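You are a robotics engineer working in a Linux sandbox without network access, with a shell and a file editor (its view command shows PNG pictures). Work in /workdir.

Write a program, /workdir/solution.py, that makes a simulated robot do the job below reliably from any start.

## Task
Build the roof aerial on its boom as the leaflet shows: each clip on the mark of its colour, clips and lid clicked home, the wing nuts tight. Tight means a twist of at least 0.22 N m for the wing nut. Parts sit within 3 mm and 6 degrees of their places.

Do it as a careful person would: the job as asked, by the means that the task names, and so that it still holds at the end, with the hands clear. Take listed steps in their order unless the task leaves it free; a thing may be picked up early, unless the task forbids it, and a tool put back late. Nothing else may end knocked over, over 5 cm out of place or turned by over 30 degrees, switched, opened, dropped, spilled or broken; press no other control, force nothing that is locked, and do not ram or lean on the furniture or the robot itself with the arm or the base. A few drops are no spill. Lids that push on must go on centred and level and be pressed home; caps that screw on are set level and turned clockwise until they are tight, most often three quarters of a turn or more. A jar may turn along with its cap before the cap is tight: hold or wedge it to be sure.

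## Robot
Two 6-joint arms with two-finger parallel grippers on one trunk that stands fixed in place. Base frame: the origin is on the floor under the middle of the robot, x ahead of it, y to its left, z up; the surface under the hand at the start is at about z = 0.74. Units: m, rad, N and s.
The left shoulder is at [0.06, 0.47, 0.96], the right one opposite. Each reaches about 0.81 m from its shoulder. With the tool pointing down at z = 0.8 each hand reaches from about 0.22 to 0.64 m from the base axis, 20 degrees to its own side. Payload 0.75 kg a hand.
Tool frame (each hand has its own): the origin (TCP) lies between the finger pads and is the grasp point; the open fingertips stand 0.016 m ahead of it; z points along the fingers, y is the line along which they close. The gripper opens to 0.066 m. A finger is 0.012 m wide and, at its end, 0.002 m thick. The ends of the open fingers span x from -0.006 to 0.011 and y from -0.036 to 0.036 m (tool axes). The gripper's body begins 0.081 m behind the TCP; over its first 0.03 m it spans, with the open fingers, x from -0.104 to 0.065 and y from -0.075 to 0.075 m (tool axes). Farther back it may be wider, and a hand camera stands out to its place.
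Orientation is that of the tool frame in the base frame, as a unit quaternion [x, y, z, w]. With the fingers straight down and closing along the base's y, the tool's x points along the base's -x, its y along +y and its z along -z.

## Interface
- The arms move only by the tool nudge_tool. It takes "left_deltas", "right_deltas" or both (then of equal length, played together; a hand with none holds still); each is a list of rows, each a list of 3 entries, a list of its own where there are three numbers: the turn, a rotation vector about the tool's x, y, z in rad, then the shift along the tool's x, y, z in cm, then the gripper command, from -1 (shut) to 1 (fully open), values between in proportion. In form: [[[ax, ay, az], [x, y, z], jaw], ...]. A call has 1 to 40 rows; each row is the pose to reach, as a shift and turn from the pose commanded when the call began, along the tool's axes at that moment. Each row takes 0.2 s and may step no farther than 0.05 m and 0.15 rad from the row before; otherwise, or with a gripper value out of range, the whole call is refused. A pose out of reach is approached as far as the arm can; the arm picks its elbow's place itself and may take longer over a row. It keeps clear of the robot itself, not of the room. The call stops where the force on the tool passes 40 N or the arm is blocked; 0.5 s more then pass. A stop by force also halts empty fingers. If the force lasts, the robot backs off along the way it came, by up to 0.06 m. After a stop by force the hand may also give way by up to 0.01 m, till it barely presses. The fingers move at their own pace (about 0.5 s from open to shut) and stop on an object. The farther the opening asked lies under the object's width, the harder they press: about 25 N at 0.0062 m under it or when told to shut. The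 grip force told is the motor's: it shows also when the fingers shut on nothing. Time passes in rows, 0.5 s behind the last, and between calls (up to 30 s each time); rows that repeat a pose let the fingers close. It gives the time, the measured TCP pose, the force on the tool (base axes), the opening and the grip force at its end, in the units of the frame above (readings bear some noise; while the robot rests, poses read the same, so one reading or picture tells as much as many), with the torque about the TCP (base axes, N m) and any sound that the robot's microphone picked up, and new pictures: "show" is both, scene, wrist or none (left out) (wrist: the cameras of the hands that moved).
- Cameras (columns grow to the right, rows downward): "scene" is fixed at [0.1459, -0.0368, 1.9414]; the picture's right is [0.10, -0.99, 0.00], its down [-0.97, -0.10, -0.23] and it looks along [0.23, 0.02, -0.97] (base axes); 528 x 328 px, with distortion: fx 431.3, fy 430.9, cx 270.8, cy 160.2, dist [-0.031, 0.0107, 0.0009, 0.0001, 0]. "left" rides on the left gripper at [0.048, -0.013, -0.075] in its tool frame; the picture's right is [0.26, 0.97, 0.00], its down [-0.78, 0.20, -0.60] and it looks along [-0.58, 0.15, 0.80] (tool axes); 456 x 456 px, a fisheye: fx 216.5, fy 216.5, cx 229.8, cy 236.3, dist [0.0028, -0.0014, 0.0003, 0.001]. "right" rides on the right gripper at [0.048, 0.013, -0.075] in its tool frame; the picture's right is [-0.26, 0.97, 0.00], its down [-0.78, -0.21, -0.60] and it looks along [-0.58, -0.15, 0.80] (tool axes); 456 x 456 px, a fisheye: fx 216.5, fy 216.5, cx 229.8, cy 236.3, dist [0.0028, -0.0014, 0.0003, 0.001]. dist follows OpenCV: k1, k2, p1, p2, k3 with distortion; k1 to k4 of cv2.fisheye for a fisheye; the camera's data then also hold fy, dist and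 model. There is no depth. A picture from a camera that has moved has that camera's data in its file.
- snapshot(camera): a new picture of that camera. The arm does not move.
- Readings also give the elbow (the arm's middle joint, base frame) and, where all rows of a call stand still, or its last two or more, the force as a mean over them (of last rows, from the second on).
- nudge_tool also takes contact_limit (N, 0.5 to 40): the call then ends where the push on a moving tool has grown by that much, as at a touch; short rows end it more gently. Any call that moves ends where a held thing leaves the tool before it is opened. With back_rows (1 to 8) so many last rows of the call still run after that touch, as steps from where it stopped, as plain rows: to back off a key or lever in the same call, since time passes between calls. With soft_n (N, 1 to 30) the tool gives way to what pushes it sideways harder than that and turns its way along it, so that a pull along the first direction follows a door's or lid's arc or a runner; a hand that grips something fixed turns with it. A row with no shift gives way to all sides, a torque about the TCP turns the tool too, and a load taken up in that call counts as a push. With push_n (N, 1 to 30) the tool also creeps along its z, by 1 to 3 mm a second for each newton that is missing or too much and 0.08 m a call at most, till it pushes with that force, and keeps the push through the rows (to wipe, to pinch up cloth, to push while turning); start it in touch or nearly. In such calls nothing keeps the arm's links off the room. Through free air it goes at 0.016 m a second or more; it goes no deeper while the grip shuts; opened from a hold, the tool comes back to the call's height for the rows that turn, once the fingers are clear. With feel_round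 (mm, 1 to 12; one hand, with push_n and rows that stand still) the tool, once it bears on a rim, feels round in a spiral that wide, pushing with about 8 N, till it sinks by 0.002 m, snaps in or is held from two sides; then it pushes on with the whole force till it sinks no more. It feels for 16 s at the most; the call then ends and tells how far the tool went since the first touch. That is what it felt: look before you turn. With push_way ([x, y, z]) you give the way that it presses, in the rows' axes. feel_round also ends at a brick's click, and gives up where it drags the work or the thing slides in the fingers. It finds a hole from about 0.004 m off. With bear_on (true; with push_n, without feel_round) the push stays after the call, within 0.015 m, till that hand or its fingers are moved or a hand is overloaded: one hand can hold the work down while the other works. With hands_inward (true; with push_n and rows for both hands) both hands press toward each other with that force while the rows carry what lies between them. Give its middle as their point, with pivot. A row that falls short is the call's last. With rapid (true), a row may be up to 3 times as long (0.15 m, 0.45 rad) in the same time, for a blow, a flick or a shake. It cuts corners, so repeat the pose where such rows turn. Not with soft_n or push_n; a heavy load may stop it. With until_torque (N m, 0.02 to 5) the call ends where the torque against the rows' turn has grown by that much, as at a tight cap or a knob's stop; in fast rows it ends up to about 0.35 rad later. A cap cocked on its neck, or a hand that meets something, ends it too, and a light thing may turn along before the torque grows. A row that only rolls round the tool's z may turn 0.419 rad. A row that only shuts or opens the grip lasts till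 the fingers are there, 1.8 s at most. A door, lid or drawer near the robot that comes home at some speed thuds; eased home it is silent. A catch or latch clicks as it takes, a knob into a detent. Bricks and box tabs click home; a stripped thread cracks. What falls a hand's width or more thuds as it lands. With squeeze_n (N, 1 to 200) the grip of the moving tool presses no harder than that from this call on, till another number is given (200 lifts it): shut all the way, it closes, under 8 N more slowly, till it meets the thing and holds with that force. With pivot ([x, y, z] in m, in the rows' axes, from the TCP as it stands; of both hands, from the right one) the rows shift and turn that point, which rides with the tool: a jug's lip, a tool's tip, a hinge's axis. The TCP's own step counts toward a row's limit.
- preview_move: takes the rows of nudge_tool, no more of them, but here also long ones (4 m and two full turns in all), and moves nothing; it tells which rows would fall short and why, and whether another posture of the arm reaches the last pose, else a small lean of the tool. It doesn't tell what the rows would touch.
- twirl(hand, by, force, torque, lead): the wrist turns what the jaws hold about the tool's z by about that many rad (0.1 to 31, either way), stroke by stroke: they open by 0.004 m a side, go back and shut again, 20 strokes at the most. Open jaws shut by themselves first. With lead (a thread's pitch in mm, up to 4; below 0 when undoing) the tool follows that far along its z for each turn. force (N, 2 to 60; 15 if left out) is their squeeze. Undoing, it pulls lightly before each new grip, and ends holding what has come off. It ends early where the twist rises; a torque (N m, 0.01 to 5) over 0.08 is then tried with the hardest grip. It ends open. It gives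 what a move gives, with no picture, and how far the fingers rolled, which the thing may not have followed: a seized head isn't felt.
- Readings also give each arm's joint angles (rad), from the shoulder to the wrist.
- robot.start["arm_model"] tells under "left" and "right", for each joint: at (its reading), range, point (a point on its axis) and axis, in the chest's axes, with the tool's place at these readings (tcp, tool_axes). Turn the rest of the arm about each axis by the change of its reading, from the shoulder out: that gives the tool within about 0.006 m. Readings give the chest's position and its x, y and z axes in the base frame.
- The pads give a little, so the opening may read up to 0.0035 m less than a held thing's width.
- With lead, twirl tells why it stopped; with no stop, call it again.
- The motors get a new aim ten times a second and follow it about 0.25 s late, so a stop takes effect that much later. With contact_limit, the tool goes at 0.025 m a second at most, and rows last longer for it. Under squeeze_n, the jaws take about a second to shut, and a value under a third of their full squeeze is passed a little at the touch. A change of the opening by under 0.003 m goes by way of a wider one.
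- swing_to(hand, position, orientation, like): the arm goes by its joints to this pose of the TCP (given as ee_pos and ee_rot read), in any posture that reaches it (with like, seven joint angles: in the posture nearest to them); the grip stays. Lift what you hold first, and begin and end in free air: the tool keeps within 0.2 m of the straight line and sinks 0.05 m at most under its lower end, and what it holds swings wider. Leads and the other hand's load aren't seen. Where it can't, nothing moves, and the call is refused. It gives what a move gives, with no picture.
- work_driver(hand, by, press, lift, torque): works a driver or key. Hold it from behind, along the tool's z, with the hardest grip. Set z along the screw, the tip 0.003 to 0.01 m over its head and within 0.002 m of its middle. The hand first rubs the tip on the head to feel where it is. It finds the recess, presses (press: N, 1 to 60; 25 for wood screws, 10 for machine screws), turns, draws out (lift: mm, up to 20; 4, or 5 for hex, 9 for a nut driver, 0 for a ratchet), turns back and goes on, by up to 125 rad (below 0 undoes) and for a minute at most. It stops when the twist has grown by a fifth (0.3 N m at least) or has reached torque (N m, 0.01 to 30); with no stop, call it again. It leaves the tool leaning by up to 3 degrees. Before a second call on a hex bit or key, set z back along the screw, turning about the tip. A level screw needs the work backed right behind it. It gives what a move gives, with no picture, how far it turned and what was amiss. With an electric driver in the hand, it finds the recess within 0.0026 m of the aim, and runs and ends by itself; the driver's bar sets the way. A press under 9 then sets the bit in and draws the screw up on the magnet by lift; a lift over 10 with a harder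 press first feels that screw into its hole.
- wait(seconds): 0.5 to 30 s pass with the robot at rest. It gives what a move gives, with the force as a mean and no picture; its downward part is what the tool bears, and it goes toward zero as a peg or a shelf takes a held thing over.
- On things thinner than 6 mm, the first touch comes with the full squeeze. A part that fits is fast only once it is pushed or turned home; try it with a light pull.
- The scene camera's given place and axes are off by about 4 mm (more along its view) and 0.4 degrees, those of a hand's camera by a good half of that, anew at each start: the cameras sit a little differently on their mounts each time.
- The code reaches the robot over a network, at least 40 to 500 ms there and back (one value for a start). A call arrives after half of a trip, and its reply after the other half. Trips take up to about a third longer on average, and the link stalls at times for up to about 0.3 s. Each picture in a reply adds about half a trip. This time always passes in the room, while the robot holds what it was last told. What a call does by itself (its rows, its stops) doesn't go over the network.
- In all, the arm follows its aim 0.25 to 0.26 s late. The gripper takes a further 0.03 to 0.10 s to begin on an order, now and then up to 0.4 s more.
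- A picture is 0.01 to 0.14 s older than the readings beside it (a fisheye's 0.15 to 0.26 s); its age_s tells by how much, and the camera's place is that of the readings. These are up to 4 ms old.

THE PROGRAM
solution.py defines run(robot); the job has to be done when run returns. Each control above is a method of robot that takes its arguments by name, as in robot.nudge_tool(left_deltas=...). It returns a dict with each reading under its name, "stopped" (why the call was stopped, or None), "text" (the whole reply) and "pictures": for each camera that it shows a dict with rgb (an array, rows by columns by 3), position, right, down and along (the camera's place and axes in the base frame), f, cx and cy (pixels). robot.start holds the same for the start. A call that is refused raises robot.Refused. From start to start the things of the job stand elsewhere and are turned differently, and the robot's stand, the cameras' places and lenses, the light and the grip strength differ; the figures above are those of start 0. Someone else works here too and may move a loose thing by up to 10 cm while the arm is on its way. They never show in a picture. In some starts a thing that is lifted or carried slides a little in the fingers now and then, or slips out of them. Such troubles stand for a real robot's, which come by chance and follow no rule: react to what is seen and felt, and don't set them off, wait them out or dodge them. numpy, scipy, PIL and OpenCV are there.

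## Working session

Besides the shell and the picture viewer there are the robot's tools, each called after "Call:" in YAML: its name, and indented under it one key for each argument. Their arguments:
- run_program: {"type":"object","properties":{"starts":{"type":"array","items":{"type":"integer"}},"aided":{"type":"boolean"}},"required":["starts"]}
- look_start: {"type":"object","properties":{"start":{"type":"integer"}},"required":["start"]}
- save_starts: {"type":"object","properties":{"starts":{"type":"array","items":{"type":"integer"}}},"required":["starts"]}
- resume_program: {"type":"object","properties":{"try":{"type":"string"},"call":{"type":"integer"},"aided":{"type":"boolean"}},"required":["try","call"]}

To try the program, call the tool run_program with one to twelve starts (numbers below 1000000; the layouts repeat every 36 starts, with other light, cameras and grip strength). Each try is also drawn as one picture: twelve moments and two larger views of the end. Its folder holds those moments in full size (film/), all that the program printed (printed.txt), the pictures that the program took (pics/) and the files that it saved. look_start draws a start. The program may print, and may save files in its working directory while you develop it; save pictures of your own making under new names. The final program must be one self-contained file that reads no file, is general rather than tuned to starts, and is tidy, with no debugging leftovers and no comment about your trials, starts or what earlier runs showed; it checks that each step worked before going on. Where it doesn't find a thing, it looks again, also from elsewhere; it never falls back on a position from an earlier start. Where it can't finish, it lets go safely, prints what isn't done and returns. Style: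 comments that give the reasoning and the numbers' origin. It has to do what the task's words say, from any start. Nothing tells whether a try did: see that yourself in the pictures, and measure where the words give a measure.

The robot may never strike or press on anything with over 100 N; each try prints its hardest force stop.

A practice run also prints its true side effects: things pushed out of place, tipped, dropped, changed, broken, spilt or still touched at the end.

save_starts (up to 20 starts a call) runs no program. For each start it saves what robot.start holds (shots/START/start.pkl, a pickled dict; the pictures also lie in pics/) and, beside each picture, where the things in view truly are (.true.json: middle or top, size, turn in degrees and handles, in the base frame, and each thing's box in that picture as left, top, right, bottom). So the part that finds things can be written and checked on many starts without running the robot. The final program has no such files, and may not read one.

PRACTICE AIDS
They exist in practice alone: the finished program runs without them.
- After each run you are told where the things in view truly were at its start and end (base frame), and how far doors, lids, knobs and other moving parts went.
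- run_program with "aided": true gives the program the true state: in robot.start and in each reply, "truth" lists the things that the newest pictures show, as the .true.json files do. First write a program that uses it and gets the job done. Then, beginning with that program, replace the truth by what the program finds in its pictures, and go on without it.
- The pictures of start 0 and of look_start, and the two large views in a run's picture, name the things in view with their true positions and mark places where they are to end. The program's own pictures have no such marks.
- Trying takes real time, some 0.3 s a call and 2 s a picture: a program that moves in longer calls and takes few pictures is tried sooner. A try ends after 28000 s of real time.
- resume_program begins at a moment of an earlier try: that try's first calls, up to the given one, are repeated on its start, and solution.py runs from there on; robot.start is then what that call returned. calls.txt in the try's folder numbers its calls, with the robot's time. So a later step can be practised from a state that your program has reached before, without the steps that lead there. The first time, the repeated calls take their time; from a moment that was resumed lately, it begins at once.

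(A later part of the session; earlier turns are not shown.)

```bash
cd /workdir; sed -n 1101,1600p solution.py
```

```text
                best = np.maximum(best, score)
        best[widened(self.standing, 10 * MM)[cells(ground)] > 0] = 0
        places = []
        while best.max() > 0.04 and len(places) < count:
            cell = np.unravel_index(best.argmax(), best.shape)
            places.append((best[cell], pose((*ground[cell], TABLE)) @ tried[chosen[cell]]))
            best[norm(ground - ground[cell], axis=-1) < 0.025] = 0
        return places

    def find_boom(self, views):
        """Finds the boom in single views, for only through it do the views come to agree."""
        boom, middle = self.boom, GRID[50:300, 200:700]
        guesses = [guess for view in views if abs(camera_pose(view)[1, 3]) < 0.22
                   for guess in self.likely_places(boom, [view], [UPRIGHT], 1, middle, 8 * MM)]
        for _, place in sorted(guesses, key=lambda guess: -guess[0]):
            boom.put(None, place, doubt((20, 20, 0.1), (0.05, 0.05, 4)))
            nearest = sorted(views, key=lambda view: apart(camera_pose(view), place))
            boom.found = sum(self.observe(view, [boom])[boom].good for view in nearest) >= 4
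            if boom.found:
                break
        return boom.found

    def find(self, part, views, guesses, leeways=()):
        """Takes the guess that fits the views best, if two views bear it out."""
        def merit(place, nearest):
            part.lay(place)
            fits = [self.fit(view, part, sum(leeways))[0] for view in nearest]
            scores = [fit.support + fit.contrast / 2 for fit in fits if not fit.hidden]
            # A short fall mostly ends upright and hardly ever upside down, so that counts too.
            return sum(scores) / max(len(scores), 3) + 0.07 * place[2, 2]

        part.found = False
        if guesses:
            merits = [look + merit(place, best_views(views, place)[:3]) for look, place in guesses]
            _, place = guesses[np.argmax(merits)]
            nearest = best_views(views, place)[:6]
            if part.name == 'reflector':
                # Where it mirrors something dark its paint misleads, so edges must find its ends.
                places = [place @ pose((x, 0, 0)) for x in np.arange(-0.14, 0.15, 0.01)]
                merits = np.convolve([merit(place, nearest) for place in places], (1, 2, 3, 2, 1))
                place = places[merits[2:-2].argmax()]
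            part.lay(place)
            # Real parts score 1.1 and more, look-alikes 0.9 at the most.
            part.found = sum(self.observe(view, [part], leeways)[part].score > 1
                             for view in nearest[:4]) >= 2
        for view in views:
            view.arm.hand.read(view.arm.angles)
        return part.found

    def chart(self, views):
        """Maps the heights of all that is neither bare table nor part of the kit."""
        kit = np.vstack([thing.surface for thing in self.things()])
        beyond = np.maximum(kit[:, :2].min(0) - GRID, GRID - kit[:, :2].max(0))
        # Floor and walls may look like the table, so only the kit's own span is trusted.
        self.bench = (beyond < 0).all(-1)
        covered = (plan_view(views, 'table', 0) < 0.45) & ~self.taken(8 * MM)
        covered &= GRID[..., 0] > kit[:, 0].min()
        _, regions = cv2.connectedComponents(np.uint8(widened(covered, 4 * MM) == 0))
        bare = widened(regions == np.bincount(regions[self.bench])[1:].argmax() + 1, 4 * MM)
        # What is under 5 cm wide is but the smear of a part.
        covered = cv2.morphologyEx(1 - bare, cv2.MORPH_OPEN, np.ones((25, 25))) > 0
        # A leaflet hides all behind it; it leans back by 20 degrees and is 0.28 m high.
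        leaflets = np.logical_and.accumulate(covered[::-1])[::-1]
        slopes = np.minimum(leaflets.cumsum(0) * CELL / np.tan(20 * DEGREE), 0.29)
        # The rest is taken as high as the label feeder, whose narrower label juts 4 cm forward.
        boxes = 0.078 * (covered & ~leaflets)
        self.standing = np.float32(np.where(beyond[..., 1] > 0.13, 0.5, slopes + boxes))
        labels = cv2.erode(np.roll(np.float32(boxes), -round(0.04 / CELL), 0), np.ones((1, 7)))
        self.overhanging = np.maximum(self.overhanging, labels)


# ---------------------------------------------------------------- grips and seats

# The hand's pose in the part's frame, the part's width there, the grip's cost (1 is as
# much as setting the part down once more), and whether it will do to seat the part.
Grip = collections.namedtuple('Grip', 'pose width cost firm')
FROM_ABOVE, ALL_ROUND, ASKEW = range(-50, 51, 10), range(-180, 180, 10), (-16, -8, 8, 16)
FINGER_ROOM = 8 * MM
BACKED = pose((0, 0, -20 * MM))


def grips(middles, turns, width, cost=0.0, rolls=(0,), pitches=FROM_ABOVE, pads=(2, 0, 10)):
    """Grips (mm, degrees) that close along the turned y axis, leaning about x and y.

    The point between the pads, given in the tool's frame, goes to a middle on the part,
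    or to its twin half a turn round.
    """
    middles = sorted({(s * x, s * y, z) for x, y, z in middles for s in SIDES})
    made = []
    for middle, turn, flip, roll, pitch in itertools.product(
            np.array(middles) * MM, *map(np.radians, (turns, (0, 180), rolls, pitches))):
        # The pads' lowest corner reaches equally far past the middle however they are pitched.
        rise = (6 * abs(np.cos(pitch)) + 7 * abs(np.sin(pitch)) - 6) * MM * np.sign(np.cos(pitch))
        hand = (pose(middle, (0, 0, turn + flip)) @ pose(turn=(roll, 0, 0))
                @ pose((0, 0, rise), (0, pitch, 0)) @ FINGERS_DOWN @ pose(np.multiply(pads, -MM)))
        made.append(Grip(hand, width * MM, cost + 1 + hand[2, 2], firm=not cost))
    return made


class Part(Thing):
    """A loose thing with its grips, and its seat on the boom.

    The seat is (y, z) in the boom's drawing; from the hover height over it (mm) the part
    just clears the boom and the studs.
    """

    def __init__(self, belief, name, solids, seat, hover, fixing, all_grips):
        super().__init__(belief, name, solids)
        self.hover, self.fixing, self.fitted, self.tries = hover * MM, fixing, False, 0
        turns = np.arange(0, 360, 30 if fixing == 'thread' else 180) * DEGREE
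        self.seats = np.array([pose(np.r_[0, seat] * MM, (0, 0, turn)) for turn in turns])
        self.middle = self.skin.mean(0) * (0, 0, 1)
        # Its skin thinned to the outermost point in every 5 mm, for the many checks of room.
        outermost = self.skin[np.argsort(-norm((self.skin - self.middle) / self.shape.high, 1, 1))]
        self.cloud = outermost[np.unique(outermost // (5 * MM), axis=0, return_index=True)[1]]
        self.grips = sorted(filter(self.admits, all_grips), key=lambda grip: grip.cost)

    def sits_on(self, other):
        _, along, above = self.seats[0][:3, 3] - other.seats[0][:3, 3]
        return above > 0 and abs(along) < other.shape.high[1]

    def admits(self, grip):
        """Whether the part itself stays out of the wedges of the open fingers."""
        x, y, z = apply(inv(grip.pose), self.cloud).T
        back, out = 16 * MM - z, abs(y) - grip.width / 2
        in_finger = ((back > 0) & (abs(x - 3 * MM) < 5 * MM + 0.33 * back)
                     & (out > 1.5 * MM) & (out < FINGER_ROOM / 2 + 2 * MM + 0.42 * back))
        return not (in_finger | (back > 0.09)).any()

    def leaning(self, axis, degrees):
        """Its pose on the table when it leans so far about its x (0) or y (1) axis."""
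        turned = pose(turn=np.eye(3)[axis] * degrees * DEGREE) @ pose(-self.middle)
        return raised(turned, -apply(turned, self.shape.starts)[:, 2].min())

    def tips_to(self, axis, degrees):
        """The lean at which it comes to rest when let go at this one."""
        lowest = min((degrees, degrees - 5, degrees + 5),
                     key=lambda angle: apply(self.leaning(axis, angle), self.middle)[2])
        return degrees if lowest == degrees else self.tips_to(axis, lowest)

    def rests(self):
        """The ways it may lie after a fall; standing on end is too unlikely."""
        angles = {(axis, self.tips_to(axis, degrees))
                  for axis in (0, 1) for degrees in range(5, 180, 10)}
        rests = [self.leaning(*lean) for lean in sorted(angles) if lean not in ((1, 0), (1, 180))]
        return [rest for rest in rests if apply(rest, self.middle)[2] < 22 * MM]

    def leans(self):
        """Costs and poses in which to let it go, cheapest those that soonest get it upright."""
        leans = [(0, UPRIGHT)]
        for axis, side, degrees in itertools.product((0, 1), SIDES, range(10, 121, 10)):
            rest = self.tips_to(axis, degrees + 5)
            leans.append((rest / 30 + abs(degrees - rest) / 25, self.leaning(axis, side * degrees)))
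        return sorted(leans, key=lambda lean: lean[0])

    def slipping(self, millimetres, degrees):
        """Standard deviations for sliding and turning on the table, however it lies."""
        up = abs(self.pose[2, :3])
        return doubt(millimetres * (1.02 - up), degrees * (0.02 + up))

    def lay(self, place):
        self.put(None, place, np.zeros(6))
        self.loosen(self.slipping(4, 6))


def leaflet_steps(belief):
    """The parts, step by step; within a step the order is free.

    The grips that have a cost only serve to move a part, or to right one that has fallen.
    """
    part = functools.partial(Part, belief)
    by_legs = grips([(0, 0, 3), (0, 7, 3)], [90], 28.8, 0.6, pitches=ALL_ROUND)
    by_rod = grips([(23, 0, 20), (36, 0, 20), (55, 0, 20)], [0], 8, 0.5,
                   ALL_ROUND, range(-30, 31, 10), pads=(2, 0, 12.5))
    directors = [part(colour + ' director', director_solids(colour), (MARKS[colour], 36), 16,
                      'click', grips([(0, 0, 23)], [0], 16) + by_rod) for colour in COLOURS]
    dipole = part('dipole', dipole_solids(), (MARKS['black'], 36), 16, 'click',
                  grips([(0, 0, 26)], [0], 40) + grips([(0, 0, 28)], [0], 42, 1.5, ASKEW) + by_legs
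                  + grips([(0, 0, 29.5)], [90], 50, 0.2, pitches=ALL_ROUND))
    lid = part('lid', lid_solids(), (MARKS['black'], 66), 10, 'click',
               grips([(0, 0, 13.5)], [0], 40) + grips([(0, 0, 13.5)], [90], 50)
               + grips([(0, 0, 22)], range(0, 180, 15), 9, 0.7)
               + grips([(15, 0, 10.5)], [0], 40, 0.8, pitches=ALL_ROUND)
               + grips([(0, 10, 10.5)], [90], 50, 0.8, pitches=ALL_ROUND))
    saddle = part('saddle', saddle_solids(), (222, 48), 31, None,
                  grips([(0, 0, 7.5)], [90], 32) + grips([(0, 30, 12)], [90], 32, 0.4)
                  + grips([(0, 46, 8)], [90], 32, 0.8, pitches=ALL_ROUND)
                  + grips([(0, 0, 11.5), (0, 30, 11.5), (0, 46, 11.5)], [90], 33, 1.5, ASKEW)
                  + grips([(10, 30, 8), (-10, 30, 8)], [90], 16, 0.8, rolls=(90, -90)))
    reflector = part('reflector', reflector_solids(), (122, 36), 22, None,
                     grips([(0, 0, 20.5)], [0], 26) + grips([(35, 0, 20.5)], [0], 26, 0.7) + by_legs
                     + grips([(0, 0, 18.5), (35, 0, 18.5)], [0], 28, 1.5, ASKEW)
                     + grips([(30, 7, 19.5), (-30, 7, 19.5)], [0], 3, 0.8, rolls=(90, -90)))
    strap = part('strap', strap_solids(), (222, 64), 15, None,
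                 grips([(0, 0, 11)], [90], 26) + grips([(0, 30, 6.2)], [90], 26, 1)
                 + grips([(0, 46, 1.5)], [90], 26, 1, pitches=ALL_ROUND)
                 + grips([(0, 0, 11)], [90], 27, 1.5, ASKEW)
                 + grips([(7, 0, 13.5)], [90], 3, 1, rolls=(90, -90)))
    # A nut is screwed by two of its hub's eight flats, with the wrist in line with it.
    flats = [67.5, 112.5]
    on_nut = (grips([(0, 0, 9)], flats, 14, pitches=[0], pads=(0.5, 0, 10))
              + grips([(0, 0, 9)], flats, 14, 0.2) + grips([(0, 0, 9)], [90], 15, 0.4)
              + grips([(0, 0, 10)], flats + [90], 14.5, 1, ASKEW)
              + grips([(0, 0, 15), (3, 0, 14)], [0], 33, 0.3, pitches=ALL_ROUND)
              + grips([(0, 0, 11)], range(-45, 46, 5), 31, 1.5, pitches=range(-55, 56, 5)))
    nuts = [part(f'wing nut {i}', nut_solids(), seat, 13, 'thread', on_nut)
            for i, seat in enumerate([(122, 57), (180, 67), (264, 67)], 1)]
    return [directors, [dipole], [lid], [saddle, reflector], [strap], nuts]


# ---------------------------------------------------------------- room to move

# Joint limits (rad) a little inside the true ones, and off the stretched elbow and wrist.
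LOWEST = np.array([-2.0, -1.0, 0.45, -2.4, 0.22, -2.9])
HIGHEST = np.array([2.0, 1.205, 2.6, 2.4, 2.0, 2.9])
EASE = np.array([0.1, 0.075, 0.25, 0.8, 0.2, 0.15])


def strain(angles):
    """0 for an easy posture, rising to 1 at a joint's limit, and infinite beyond."""
    slack = (np.minimum(angles - LOWEST, HIGHEST - angles) / EASE).min(-1)
    return np.where(slack >= 0, np.maximum(1 - slack, 0) + 0.03 * abs(angles[..., 5]), np.inf)


def cage(solid, counts):
    """Points on the skin of a solid that is lofted between two rectangles."""
    low, high, _ = solid
    shares = np.mgrid[tuple(slice(0, 1, count * 1j) for count in counts)].reshape(3, -1).T
    u, v, w = shares[(shares % 1 == 0).any(1)].T[..., None]
    corners = low + w[..., None] * (high - low)
    return corners[:, 0] + u * (corners[:, 1] - corners[:, 0]) + v * (corners[:, 3] - corners[:, 0])


@functools.cache
def finger_points(opening):
    sections = (-3, 8.5, 0, 2, 16), (-26, 26, 5, 26, -42), (-21, 21, 5, 28, -76)
    return np.vstack([cage(solid, (4, 3, levels)) for solid, levels
                      in zip(finger_solids(opening, sections, 'finger'), (10, 3) * 2)])


# The fingers' rail, the brackets on both sides of it, and the wrist. They fill the spans
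# that the task gives; their shape is as the other hand's camera shows it.
BODY_POINTS = np.vstack([cage(box(*span, 'body'), counts) for span, counts in (
    ((-22, 22, -75, 75, -115, -78), (3, 9, 3)), ((36, 65, -26, 26, -110, -76), (3, 4, 3)),
    ((-118, -36, -26, 26, -158, -99), (5, 4, 4)), ((-38, 38, -38, 38, -245, -140), (3, 3, 4)))])


class Terrain:
    """Height maps of the table, with some things left out or as if they were fitted."""

    def __init__(self, room, without=(), fitted=()):
        kit = np.zeros_like(room.standing)
        placed = [(thing, thing.pose) for thing in room.things() if thing not in without]
        for thing, place in placed + [(part, room.boom.pose @ part.seats[0]) for part in fitted]:
            skin = apply(place, thing.skin)
            np.maximum.at(kit, cells(skin), np.float32(skin[:, 2] - TABLE))
        # A lying part can pass under the boom and under all that is fitted to it.
        self.low = np.maximum(room.standing, kit * (kit < 45 * MM))
        self.tall = np.max([room.standing, room.overhanging, kit], axis=0)
        self.roofs, self.bench = widened(self.tall * (self.tall > self.low), 4 * MM), room.bench
        self.by_margin = {}

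    def padded(self, margin):
        if margin not in self.by_margin:
            tall = widened(self.tall, margin)
            self.by_margin[margin] = np.where(tall > 0, tall + margin, max(margin - 6 * MM, 0))
        return self.by_margin[margin]

    def covers(self, points):
        return (points[:, 2] - TABLE < self.roofs[cells(points)] - 25 * MM).any()

    def hits(self, poses, points, margin):
        """For each pose, whether any of the points that it carries is within the margin."""
        moved = (poses[:, :3, :3] @ points.T + poses[:, :3, 3:]).transpose(0, 2, 1)
        return (moved[..., 2] - TABLE < self.padded(margin)[cells(moved)]).any(1)

    def hits_hand(self, poses, opening, margin):
        # The body's points lie farther apart, so they get more margin.
        return (self.hits(poses, finger_points(round(opening, 3)), margin)
                | self.hits(poses, BODY_POINTS, min(4 * margin, margin + 8 * MM)))

    def route(self, arm, target):
        """Joint waypoints to a pose: up and back from both ends as far as needs be."""
        def length(first, second):
            return int(norm((first - second) * SWEEP) / 0.012) + 2

        def toll(first, second):
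            way = np.linspace(first, second, length(first, second))
            poses = np.array([arm.hand.pose_at(angles) for angles in way])
            # What slips out of the fingers should fall on the table, not beside it.
            cost = len(way) + 5 * bool(arm.held) * np.sum(~self.bench[cells(poses[:, :3, 3])])
            for margin, price in ((0, 1000), (4 * MM, 100), (16 * MM, 10)):
                hit = self.hits_hand(poses, max(arm.opening, arm.asked_opening), margin)
                if arm.held:
                    hit |= self.hits(poses @ arm.held.local, arm.held.cloud, margin)
                cost += price * hit.sum()
            return cost

        def gates(end):
            place = arm.hand.pose_at(end)
            shifts = itertools.product((0, -0.04, -0.1, -0.2), [0], (0, 0.03, 0.07, 0.12))
            options = [arm.hand.angles_for(pose(shift) @ place) for shift in shifts if any(shift)]
            options += [end - (0, up, 0, 0, 0, 0) for up in (0.1, 0.2, 0.35)]
            return [(0, end)] + [(toll(end, gate), gate) for gate in options
                                 if np.isfinite(strain(gate))]

        goal = arm.hand.angles_for(target)
        if np.isnan(goal).any():
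            raise Setback('out of reach')
        least, best = np.inf, None
        pairs = itertools.product(gates(arm.angles), gates(goal))
        for (leave, first), (enter, second) in sorted(pairs, key=lambda p: p[0][0] + p[1][0]):
            if (leave + length(first, second) + enter < least
                    and (cost := leave + toll(first, second) + enter) < least):
                least, best = cost, [first, second, goal]
        return best


# About how far a radian of each joint sweeps the hand or what it holds.
SWEEP = np.array([0.6, 0.6, 0.4, 0.2, 0.2, 0.15])


# ---------------------------------------------------------------- planning a part's way

Take = collections.namedtuple('Take', 'cost arm grip way_out')
Drop = collections.namedtuple('Drop', 'cost place seat')
NO_TAKE, NO_DROP = Take(np.inf, None, None, None), Drop(np.inf, None, None)


class Planner:
    """Chooses the hand and the grip for a part, and where that grip can bring it."""

    def __init__(self, room, arms, part, without=(), fitted=()):
        self.room, self.arms, self.part = room, arms, part
        self.terrain = Terrain(room, (part, *without), fitted)

    def effort(self, arm, grip, places):
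        """The cost of holding the part at each of these places; infinite where it can't be."""
        poses = places @ grip.pose
        costs = np.maximum(*(strain(arm.hand.rough_angles(raised(poses, up))) for up in (0, 0.045)))
        for margin, price in ((0, np.inf), (2 * MM, 2), (6 * MM, 0.5)):
            left = np.flatnonzero(np.isfinite(costs))
            if len(left):
                hit = self.terrain.hits_hand(poses[left], grip.width + FINGER_ROOM, margin)
                costs[left[hit]] += price
        return costs

    def ways_out(self):
        """Paths that slide the part to where it can be lifted, the shortest first."""
        here, cloud = self.part.pose, self.part.cloud
        if self.part.carrier or not self.terrain.covers(apply(here, cloud)):
            return [here[None]]
        middle, ways = pose(here[:3, 3]), []
        for turn, heading in itertools.product((0, 0.6, -0.6), np.arange(24) * np.pi / 12):
            for length in np.arange(0.02, 0.2, 0.01):
                step = np.array([length * np.cos(heading), length * np.sin(heading), 0, 0, 0, turn])
                end = nudged(middle, step * (1 - 6 * MM / length)) @ inv(middle) @ here
                if not self.terrain.covers(apply(end, cloud)):
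                    steps = np.linspace(0, step, int(length / 0.008) + 2)
                    way = raised([nudged(middle, by) @ inv(middle) @ here for by in steps], 2 * MM)
                    swept = np.vstack([apply(place, cloud) for place in way[1:]])
                    if (swept[:, 2] - TABLE > self.terrain.low[cells(swept)]).all():
                        ways.append((length + 0.1 * abs(turn), np.concatenate([[here], way])))
                    break
        return [way for _, way in sorted(ways, key=lambda pair: pair[0])[:10]]

    def takes(self, grip):
        """How each hand can get the part free with this grip."""
        hand = self.part.pose @ grip.pose
        for arm in self.arms:
            if hand[2, 2] < -0.4 and np.isfinite(self.effort(arm, grip, self.part.pose[None])):
                # Shutting fingers would catch the end of a rod that lies between them.
                cost = grip.cost + 4 * any(self.terrain.hits(hand[None], finger_points(gap), 2 * MM)
                                           for gap in np.arange(0, grip.width, 12 * MM))
                ways = [Take(cost + self.effort(arm, grip, way).max() + 0.08 * (len(way) - 1),
                             arm, grip, way[1:]) for way in self.ways_out]
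                yield min(ways, key=lambda take: take.cost, default=NO_TAKE)

    def best_take(self, onward=lambda arm, grip: 0):
        best = NO_TAKE
        for grip in itertools.takewhile(lambda grip: grip.cost < best.cost, self.part.grips):
            for take in self.takes(grip):
                if take.cost < best.cost:
                    take = take._replace(cost=take.cost + onward(take.arm, grip))
                best = min(best, take, key=lambda take: take.cost)
        return best

    def to_seat(self, arm, grip):
        if not grip.firm:
            return NO_DROP
        places = self.room.boom.pose @ self.part.seats
        # A leaning hand sees less of the seat, and pushes less truly.
        costs = self.effort(arm, grip, places) + 6 * (1 + grip.pose[2, 2])
        return Drop(costs.min(), places[costs.argmin()], self.part.seats[costs.argmin()])

    def spots(self):
        """Bare places for the part, and the cost from each to the seat in one or two grips."""
        free = self.room.bench & (widened(self.terrain.tall, 12 * MM) == 0)
        middles = GRID[::8, ::8][free[::8, ::8]]
        places = []
        for turn in np.arange(12) * np.pi / 12:
            shadow = apply(about_z(turn), self.part.cloud)[:, :2]
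            places += [pose((x, y, TABLE), (0, 0, turn + flip)) for flip in (0, np.pi)
                       for x, y in middles[free[cells(middles[:, None] + shadow)].all(1)]]
        places = np.random.default_rng(0).permutation(places)[:600].reshape(-1, 4, 4)
        holds = [(arm, grip) for arm in self.arms for grip in self.part.grips if grip.cost < 0.5]
        costs = np.array([grip.cost + self.effort(arm, grip, places) for arm, grip in holds])
        seating = np.array([[self.to_seat(arm, grip).cost] for arm, grip in holds])
        relay = (costs + (costs + seating).min(0)).min(1, keepdims=True, initial=np.inf) + 1
        return places, (costs + np.minimum(seating, relay)).min(0)

    def to_table(self, arm, grip):
        """The best bare place, with the part as near to upright as the table lets the hand go."""
        spots, onward = self.spots
        costs = 1 + onward + 0.3 * norm(spots[:, :2, 3] - self.part.pose[:2, 3], axis=1)
        hand = np.vstack([finger_points(round(grip.width + FINGER_ROOM, 3)), BODY_POINTS])
        for cost, lean in self.part.leans:
            fall = max(0.1 * MM - apply(lean @ grip.pose, hand)[:, 2].min(), 0)
            if fall < 5 * MM:
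                places = spots @ raised(lean, fall)
                totals = cost + costs + fall / (5 * MM) + self.effort(arm, grip, places)
                if np.isfinite(totals).any():
                    return Drop(totals.min(), places[totals.argmin()], None)
        return NO_DROP

    def onward(self, arm, grip):
        """The seat if the grip serves well there, else the better of seat and table."""
        direct = self.to_seat(arm, grip)
        if direct.cost < 1:
            return direct
        return min(direct, self.to_table(arm, grip), key=lambda drop: drop.cost)


# ---------------------------------------------------------------- the job

class DeadEnd(Exception):
    """The job cannot be finished."""


# How far the boom shifts in its cradle when a part goes on, and each kind of part on its seat.
BOOM_PLAY = doubt((0.5, 0.3, 0), (0, 0, 0.1))
SEAT_PLAY = {'click': doubt(0.1, 0.2), None: doubt((0.4, 0.4, 0.1), 0.4),
             'thread': doubt(0.2, (0.5, 0.5, 25))}
# Where to try a part, round its seat as seen (mm): the pictures are good to about 1 mm.
AIMS = ((0, 0), (0, 0), (0.7, -0.7), (-0.7, 0.7), (-0.7, -0.7), (0.7, 0.7))
# A nut rests on its stud this far over its seat, six turns of the thread.
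THREAD = 6 * MM
# The task's 0.22 N m, the wrist's friction of up to 0.11 N m, and 0.2 N m to spare.
TIGHT = 0.53
# Where the wrist ends a stroke (rad), which leaves it half a radian to draw a nut tight.
STROKE_END = 2.4
# On a nut's hub the fingers read 13 to 14 mm apart.
OFF_HUB = 11.5 * MM
FINGERTIPS = np.array([3, 0, 16]) * MM


def play_between_pads(grip):
    """Between the pads a part can slide, and swivel about the line of their closing."""
    closing = abs(grip.pose[:3, 1])
    return doubt(0.6 - 0.55 * closing, 0.2 + closing) * (1 if grip.firm else 1.5)


def parking(arm):
    return pose((0.3, -0.44 * HANDS[arm.name], 1.0)) @ FINGERS_DOWN


def lookouts(arm):
    """Poses from which a hand's camera covers its half of the table, in two rows."""
    side = -HANDS[arm.name]
    # The right hand keeps inside its shoulder, for a wall may stand just beyond.
    lanes = [side * y for y in (0.6, 0.44, 0.28, 0.12) if side * y > -0.5]
    near = [pose((0.36, y, 0.96)) for y in lanes] + [pose((0.45, lanes[-1], 0.96))]
    far = [pose((0.53, y, 0.96), (0, 0, y - shoulder(arm.name)[1])) @ pose(turn=(0, -0.35, 0))
           for y in lanes[::-1]]
    return [place @ FINGERS_DOWN for place in near + far]


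class Job:
    """One hand works at a time, while the other is parked."""

    def __init__(self, robot):
        belief = Belief()
        self.arms = [Arm(robot, name, belief) for name in HANDS]
        self.steps = leaflet_steps(belief)
        self.room = Room(belief, sum(self.steps, []))

    # ------------------------------------------------------------ getting about, looking

    def travel(self, target, opening=None):
        """Goes round what is in the way, with the narrower of the old and the new opening."""
        arm = self.arm
        if opening and opening < arm.asked_opening:
            arm.set_opening(opening)
        arm.follow(Terrain(self.room, [arm.held]).route(arm, target))
        if opening and opening > arm.asked_opening:
```

```bash
cd /workdir; sed -n 1601,2058p solution.py
```

```text
            arm.set_opening(opening)

    def use(self, arm):
        if arm is not self.arm:
            self.travel(parking(self.arm))
            self.arm = arm

    def view_from(self, arm, place):
        # If the arm is stopped short, a picture from there serves as well.
        with contextlib.suppress(Setback):
            self.use(arm)
            self.travel(place, WIDE_OPEN)
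        return self.arm.view()

    def views_round(self, place):
        """Close pictures of a place on the table from three sides."""
        terrain, spot = Terrain(self.room), np.r_[place[:2, 3], TABLE]
        arm = min(self.arms, key=lambda arm: norm(spot - shoulder(arm.name)))
        x, y, _ = spot - shoulder(arm.name)
        for turn in (-1.6, 0, 1.6):
            for back, slant in itertools.product((0.09, 0.13, 0.18), np.arange(0, 1, 0.15)):
                post = (pose(spot, (0, 0, np.arctan2(y, x))) @ pose(turn=(0, -slant, 0))
                        @ about_z(turn) @ FINGERS_DOWN @ pose((0, 0, -back)))
                if (np.isfinite(strain(arm.hand.rough_angles(post)))
                        and not terrain.hits_hand(post[None], WIDE_OPEN, 16 * MM)):
                    view = self.view_from(arm, post)
                    self.room.observe(view, [self.room.boom])
                    yield view
                    break

    def survey(self):
        room, views = self.room, []
        for arm in self.arms:
            arm.follow([arm.hand.angles_for(parking(arm))])
        for shift in (0, -0.03):
            for arm in self.arms:
                views += [self.view_from(arm, pose((shift, -shift, 0)) @ place)
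                          for place in lookouts(arm)]
                room.observe_fingers(arm, views)
            if room.find_boom(views):
                break
        else:
            raise DeadEnd('the boom is not to be seen')
        # The large parts go first, as bits of them look like the small ones.
        for part in sorted(room.parts, key=lambda part: -norm(part.shape.high)):
            guesses = room.likely_places(part, views, [UPRIGHT], 4)
            any(room.find(part, views, [guess]) for guess in guesses)
        room.chart(views)

    def sweeps(self, last):
        """Sets of pictures in which to look for a thing: near its last place, then all over."""
        for reach in (0.27, np.inf):
            yield [self.view_from(arm, place) for arm in self.arms for place in lookouts(arm)
                   if apart(place, last) < reach]
        # The lookouts see the table's far strip only at a slant, and past the leaflets.
        for y in np.arange(0.7, -0.7, -0.1):
            if not self.room.standing[cells(np.array([0.75, y]))]:
                yield list(self.views_round(pose((0.75, y, 0))))

    def seek(self, part):
        """Looks for a part, upright or fallen, and closely at each hint of it."""
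        room, last = self.room, part.pose
        for views in self.sweeps(last):
            hints = [place for _, place in room.likely_places(part, views, part.rests, 3)]
            for hint in hints + [last]:
                close = list(self.views_round(hint))
                row, column = np.maximum(cells(hint[:3, 3]), 100)
                ground = GRID[row - 100:row + 100, column - 100:column + 100]
                guesses = [guess for rest in part.rests
                           for guess in room.likely_places(part, close, [rest], 2, ground)]
                if room.find(part, close, guesses, [PROPPED_UP]):
                    return
        raise DeadEnd(f'the {part.name} is not to be seen')

    def look(self, part, leeway, support=0):
        """Measures a part, which may have moved by about so much; False if it is missing."""
        room, view = self.room, self.arm.view()
        near = [other for other in room.things(but=part)[1:] if apart(other.pose, part.pose) < 0.18]
        for other in near + [part]:
            if not other.carrier:
                other.loosen(other.slipping(1.5, 2))
        room.observe(view, [room.boom] + near)
        fit = room.observe(view, [part], [leeway, 3 * leeway])[part]
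        return fit.good and fit.support > support or fit.hidden

    def look_at_held(self):
        return self.look(self.arm.held, 3 * play_between_pads(self.arm.grip))

    def nearest_seat(self, part):
        on_boom = inv(self.room.boom.pose) @ part.pose
        return min(part.seats, key=lambda seat: norm(step_between(seat, on_boom)))

    def off_seat(self, part):
        """How far a part is from its seat: sideways, upward and in angle."""
        step = step_between(self.room.boom.pose @ self.nearest_seat(part), part.pose)
        return norm(step[:2]), step[2], norm(step[3:5] if part.fixing == 'thread' else step[3:])

    def is_seated(self, part, aside=3 * MM, above=2.5 * MM):
        return np.less(self.off_seat(part), (aside, above, 6 * DEGREE)).all()

    # ------------------------------------------------------------ handling

    def grasp(self, part, take):
        self.use(take.arm)
        arm, grip, expected = take.arm, take.grip, part.pose
        self.travel(raised(part.pose @ grip.pose @ BACKED, 15 * MM), grip.width + FINGER_ROOM)
        # Pushed along its length, the reflector still fits with up to 0.86 of its edges.
        support = 0.9 if part.name == 'reflector' and part.tries < 4 else 0
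        part.found = self.look(part, part.slipping(1.5, 2), support)
        if not part.found:
            raise Setback('it is not where it was')
        if norm(apply(part.pose - expected, part.cloud), axis=1).max() > 6 * MM:
            raise Setback('it has moved')
        arm.settle(part.pose @ grip.pose @ BACKED, doubt((1.5, 1.5, 3), 2))
        arm.held, arm.grip = part, grip
        arm.settle(part.pose @ grip.pose)
        arm.set_opening(0)
        # The pads give by up to 3.5 mm. In a grip that is not firm the part may turn narrower.
        spare = arm.opening - grip.width
        if arm.shut_on_nothing or spare > 3 * MM or grip.firm and spare < -4.5 * MM:
            raise Setback('the fingers missed it')
        self.note_held(part)

    def note_held(self, part):
        # The pads centre the part and square it up; along them it stays as it was seen.
        hand, grip = self.arm.hand, self.arm.grip
        miss = step_between(grip.pose, inv(part.pose) @ hand.pose) * (1, 0, 1, 0, 1, 0)
        part.put(hand, inv(nudged(grip.pose, miss)), play_between_pads(grip) + FIT_FLOOR)

    def unseat(self, part):
        """Rocks a clip along the boom till it pops, as a pull would lift the boom.

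        That takes 0.6 N m, and the pads pass on only 0.5. A hinge far below adds a push.
        """
        arm = self.arm
        start, hinge = arm.hand.pose, part.pose @ pose((0, 0, -30 * MM))
        arm.clicked = part.fixing == 'click' and not arm.popped
        for swing in (-0.06, 0.12, *(-0.2, 0.2) * 4, 0):
            if arm.clicked:
                with contextlib.suppress(Setback):
                    arm.slide(hinge @ pose((0, 0, 1 * MM), (swing, 0, 0)) @ inv(hinge) @ start)
        if arm.clicked:
            self.note_on_boom(part)
            raise Setback('it does not come off')
        part.fitted = False
        arm.slide(raised(start, 4 * MM))

    def lift(self, take):
        arm = self.arm
        if len(take.way_out):
            arm.follow([arm.hand.angles_for(place @ take.grip.pose) for place in take.way_out])
        arm.slide(raised(arm.hand.pose, 0.04), 0.015)
        self.look_at_held()

    def back_off(self):
        with contextlib.suppress(Setback):
            self.arm.slide(self.arm.hand.pose @ BACKED)
            self.arm.slide(raised(self.arm.hand.pose, 15 * MM))

    def release(self):
        arm = self.arm
        # With its full push the hand would drop as it opens; with none it may pull a clip off.
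        arm.ease(kept=0.1)
        arm.set_opening(max(arm.grip.width, arm.opening) + FINGER_ROOM)
        arm.held = None
        self.back_off()

    def set_down(self, part, place):
        arm = self.arm
        self.travel(raised(place, 25 * MM) @ arm.grip.pose)
        self.look_at_held()
        # The hand keeps to the pose that was planned, even if the part has swivelled in it.
        landing = place @ arm.grip.pose @ part.local
        sunk = apply(place, part.cloud)[:, 2].min() - apply(landing, part.cloud)[:, 2].min()
        arm.slide(raised(place, min(sunk, 8 * MM) - 2 * MM) @ arm.grip.pose, 0.005)
        part.lay(place)
        self.release()
        part.found = place[2, 2] > 0.99 and self.look(part, part.slipping(3, 3))

    def line_up(self, part, seat):
        """Brings the held part over a seat, until a picture shows it there."""
        for _ in range(3):
            self.arm.settle(raised(self.room.boom.pose @ seat, part.hover) @ inv(part.local),
                            doubt((0.9, 0.9, 3), 1.2))
            self.look_at_held()
            miss = step_between(self.room.boom.pose @ seat, part.pose)
            if norm(miss[:2]) < 1 * MM and norm(miss[3:]) < 2 * DEGREE:
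                break

    def press(self, part, seat):
        """Lowers the held part onto a seat, and gives whether it went on."""
        def short():
            # Atop its stud a nut stands 2 mm higher than on the thread, and at least 2 mm aside.
            aside, above, _ = self.off_seat(part)
            return aside + above - THREAD if part.fixing == 'thread' else above

        arm = self.arm
        arm.lower(part.hover + 10 * MM)
        if not arm.clicked and short() > 1.2 * MM:
            arm.rub((self.room.boom.pose @ seat - part.pose)[:2, 3])
            arm.lower(part.hover + 10 * MM)
        if part.fixing == 'click' and self.off_seat(part)[1] < 8 * MM:
            arm.push_to_click(4)
        self.room.boom.loosen(BOOM_PLAY)
        if part.fixing == 'click' and arm.clicked:
            return True
        # Under the full push the part would creep up between the pads.
        arm.ease(kept=0.3)
        seen = self.look_at_held()
        if part.fixing == 'thread':
            # Steel shows badly on metal, so the hand's place will do.
            return short() < 2 * MM
        return seen and self.is_seated(part, 1.5 * MM if part.fixing == 'click' else 3 * MM)

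    def insert(self, part, seat):
        arm = self.arm
        arm.clicked = False
        self.travel(raised(self.room.boom.pose @ seat, part.hover + 15 * MM) @ inv(part.local))
        for x, y in AIMS:
            self.look_at_held()
            bearable = doubt((3, 3, 6), (7, 7, 45)) if part.fixing == 'thread' else doubt(7, 15)
            if norm(step_between(inv(arm.grip.pose), part.local) / bearable) > 1:
                raise Setback('it has slid in the fingers')
            aim = pose((x * MM, y * MM, 0)) @ seat
            self.line_up(part, aim)
            hovering = arm.hand.pose
            if self.press(part, aim):
                return
            arm.slide(raised(hovering, 5 * MM))
            # Rising freely the hand reads a pull of 2 to 3 N. At 6 N the boom hangs on the
            # nut, whose thread has caught after all.
            if part.fixing == 'thread' and arm.force[2] < -4.5:
                arm.lower(30 * MM)
                arm.ease(kept=0.3)
                return
        raise Setback('it does not go home')

    def regrip(self, nut, height, bearing):
        """Goes half a turn back round the wings, and shuts with the tips so high over the seat.

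        A nut that bears has stopped about 0.4 rad before the wrist did. It is taken in the
        middle of the pads, as the twist may squeeze its hub out at their edge.
        """
        arm, seat = self.arm, (self.room.boom.pose @ nut.seats[0])[:3, 3]
        back, aside = (0.4, FINGERTIPS[0]) if bearing else (0, 0)

        def over_stud(tips):
            heading = np.arctan2(-arm.hand.pose[0, 1], arm.hand.pose[1, 1])
            over = pose((aside, 0, tips + FINGERTIPS[2]))
            return pose(seat, (0, 0, heading)) @ over @ FINGERS_DOWN

        arm.held = nut
        arm.ease()
        # The wings span 34 mm; the tips rise so as to pass over the strap's hump.
        arm.set_opening(43 * MM)
        arm.settle(over_stud(13 * MM), doubt(3, 4))
        arm.roll(-back - np.pi * (arm.rolled - back - np.pi > LOWEST[5]), 0.4)
        arm.settle(over_stud(height), doubt((1.3, 1.3, 2), 2))
        arm.set_opening(0)
        if arm.opening < OFF_HUB:
            raise Setback('the fingers missed its hub')

    def tighten(self):
        """Turns on in steps that each add about 0.1 N m, and gives the highest twist."""
        arm, twist = self.arm, 0
        for _ in range(16):
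            if twist < TIGHT and arm.rolled < HIGHEST[5] and arm.opening > OFF_HUB:
                arm.roll(0.1, 0.3)
                twist = max(twist, arm.torque[2])
        # The wrist unwinds, so as not to flick on as the fingers open.
        arm.roll(-0.04, 0.3)
        return twist

    def screw(self, nut):
        """Half a turn at a time. Should the hub slip, the fingers' edges drive the wings."""
        arm, turns, misses, bearing = self.arm, 0, 0, False
        arm.roll(min(1.5, STROKE_END - arm.rolled), 0.3, until_torque=0.2)
        self.note_on_boom(nut)
        for _ in range(26):
            try:
                # The tips keep 3 mm over the foot of the nut, which sinks 1 mm a turn.
                height = max(THREAD + (3 - turns) * MM, 5.5 * MM) - min(misses, 2) * MM
                self.regrip(nut, height, bearing)
            except Setback:
                misses += 1
                # A nut that has never turned is taken to have fallen off its stud.
                if misses > 2 and not turns:
                    raise
                self.release()
                self.room.boom.loosen(BOOM_PLAY)
                self.room.observe(arm.view(), [self.room.boom])
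                continue
            start, misses = arm.rolled, 0
            if not bearing:
                # A rising twist before the fourth of the six turns is a rub, not the seat.
                stopped = arm.roll(STROKE_END - start, 0.3 if turns < 5 else 0.2, until_torque=0.2)
                bearing = stopped and turns > 3
            elif (twist := self.tighten()) < TIGHT:
                bearing = twist > TIGHT / 2
            else:
                nut.put(arm.hand, inv(arm.grip.pose), SEAT_PLAY['thread'])
                return
            turns += (arm.rolled - start) / (2 * np.pi)
        raise DeadEnd(f'{nut.name} does not get tight')

    def thumb(self, part):
        """Presses a clip home with the shut fingertips, which cannot slide down it as pads do."""
        arm = self.arm
        way = apply(part.pose, part.shape.high * (0, 0, 1)) - apply(arm.hand.pose, FINGERTIPS)
        over = raised(pose(way) @ arm.hand.pose, 10 * MM)
        arm.set_opening(3 * MM)
        with contextlib.suppress(Setback):
            arm.settle(over, doubt((1.5, 1.5, 3), 3))
            arm.lower(40 * MM)
            arm.push_to_click(6)
        self.back_off()
        arm.set_opening(arm.grip.width + FINGER_ROOM)

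    def note_on_boom(self, part):
        part.put(self.room.boom, self.nearest_seat(part), SEAT_PLAY[part.fixing])

    def fasten(self, part):
        """Lets go of a part on its seat, and checks that it stays there."""
        if part.fixing == 'thread':
            self.screw(part)
        self.note_on_boom(part)
        self.release()
        if part.fixing == 'click' and not self.arm.clicked:
            self.thumb(part)
        self.room.boom.loosen(BOOM_PLAY)
        self.look(part, doubt(2, 3))
        # A clip that has not clicked stands only 1 mm proud, so the sound must tell.
        part.fitted = {'click': self.arm.clicked, 'thread': True,
                       None: self.is_seated(part)}[part.fixing]
        if not part.fitted:
            raise Setback('it does not sit right')

    def move(self, part, take, drop):
        """Takes a part to its seat, one stage nearer to it, or out of the way."""
        self.grasp(part, take)
        if part.fitted:
            self.unseat(part)
        self.lift(take)
        if drop.seat is None:
            self.set_down(part, drop.place)
        else:
            self.insert(part, drop.seat)
            self.fasten(part)

    def free_hand(self):
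        """Sets down what the hand carries; lets go of what it only touches."""
        arm, part = self.arm, self.arm.held
        for _ in range(2):
            if arm.held and part.carrier is arm.hand and not arm.shut_on_nothing:
                place = Planner(self.room, self.arms, part).to_table(arm, arm.grip).place
                with contextlib.suppress(Setback):
                    if place is None:
                        arm.lower(arm.hand.pose[2, 3] - TABLE)
                        break
                    self.set_down(part, place)
        if arm.held:
            if not part.fitted:
                part.lay(part.pose)
                part.found = False
            self.release()

    # ------------------------------------------------------------ the order of work

    def uncovering(self):
        """If a loose part has got under the aerial, the move that takes off what covers it."""
        planner, parts = functools.partial(Planner, self.room, self.arms), self.room.parts
        loose = [part for part in parts if not part.fitted]
        # The lid stays on, for it would bring the dipole with it.
        covers = [part for part in parts
                  if part.fitted and part.fixing != 'thread' and part.name != 'lid'
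                  and not any(other.fitted and other.sits_on(part) for other in parts)]
        for part in loose:
            if (covers and not planner(part, loose).best_take().arm
                    and planner(part, loose + covers).best_take().arm):
                cover = min(covers, key=lambda cover: apart(cover.pose, part.pose))
                plan = planner(cover)
                take = plan.best_take(
                    lambda arm, grip: plan.to_seat(arm, grip).cost + plan.to_table(arm, grip).cost)
                if take.arm:
                    return cover, take, plan.to_table(take.arm, take.grip)
        return None

    def next_move(self, due):
        """A part to move, how to take it and where to."""
        planner = functools.partial(Planner, self.room, self.arms)
        loose = [part for part in self.room.parts if not part.fitted]

        def shut_in_by(part):
            seat = self.room.boom.pose @ part.seats[0]
            return [other for other in loose if other is not part and apart(other.pose, seat) < 0.3
                    and planner(other, loose, [part]).best_take().cost
                    > planner(other, loose).best_take().cost + 0.8]

        in_the_way = []
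        for part in due:
            plan = planner(part)
            take = plan.best_take(lambda *hold: plan.onward(*hold).cost)
            hindered = shut_in_by(part) if take.arm else [part]
            if not hindered:
                return part, take, plan.onward(take.arm, take.grip)
            in_the_way += hindered
        # Each part that is due would shut another one in, or is itself hemmed in by one.
        for part in in_the_way:
            for other in sorted(loose, key=lambda other: apart(other.pose, part.pose))[:5]:
                if planner(part, [other]).best_take().arm:
                    later = planner(other, fitted=set(loose[:loose.index(other)] + due) - {other})
                    take = planner(other).best_take(lambda *hold: later.to_table(*hold).cost)
                    if take.arm:
                        return other, take, later.to_table(take.arm, take.grip)
        raise DeadEnd(f'no hand gets at the {in_the_way[0].name}')

    def take_stock(self):
        """Finds what has gone missing, and gives the parts that the leaflet asks for next."""
        room = self.room
        if any(arm.popped for arm in self.arms):
            for part in [part for part in room.parts if part.fitted and part.fixing == 'click']:
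                part.fitted = part.found = any(room.observe(view, [part])[part].good
                                               for view in self.views_round(part.pose))
            for arm in self.arms:
                arm.popped = False
        for part in room.parts:
            if not part.found:
                self.seek(part)
        undone = ([part for part in step if not part.fitted] for step in self.steps)
        return next(filter(None, undone), [])

    def build(self):
        self.survey()
        while due := self.take_stock():
            part, take, drop = self.uncovering() or self.next_move(due)
            part.tries += 1
            if part.tries > 10:
                raise DeadEnd(f'the {part.name} was tried too often')
            try:
                self.move(part, take, drop)
            except Setback as setback:
                print(f'Trying the {part.name} again: {setback}.')
                # If it came to grief in the fingers, it may have been seen wrongly.
                misjudged = self.arm.held
                self.free_hand()
                part.found = part.fitted or part.found and not misjudged


def run(robot):
    job = Job(robot)
    try:
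        job.build()
    except (DeadEnd, Setback) as reason:
        job.free_hand()
        left = ', '.join(part.name for part in job.room.parts if not part.fitted)
        print(f'Stopped: {reason}. Not fitted: {left}.')
    with contextlib.suppress(Setback):
        job.travel(raised(parking(job.arm), 0.08))
```

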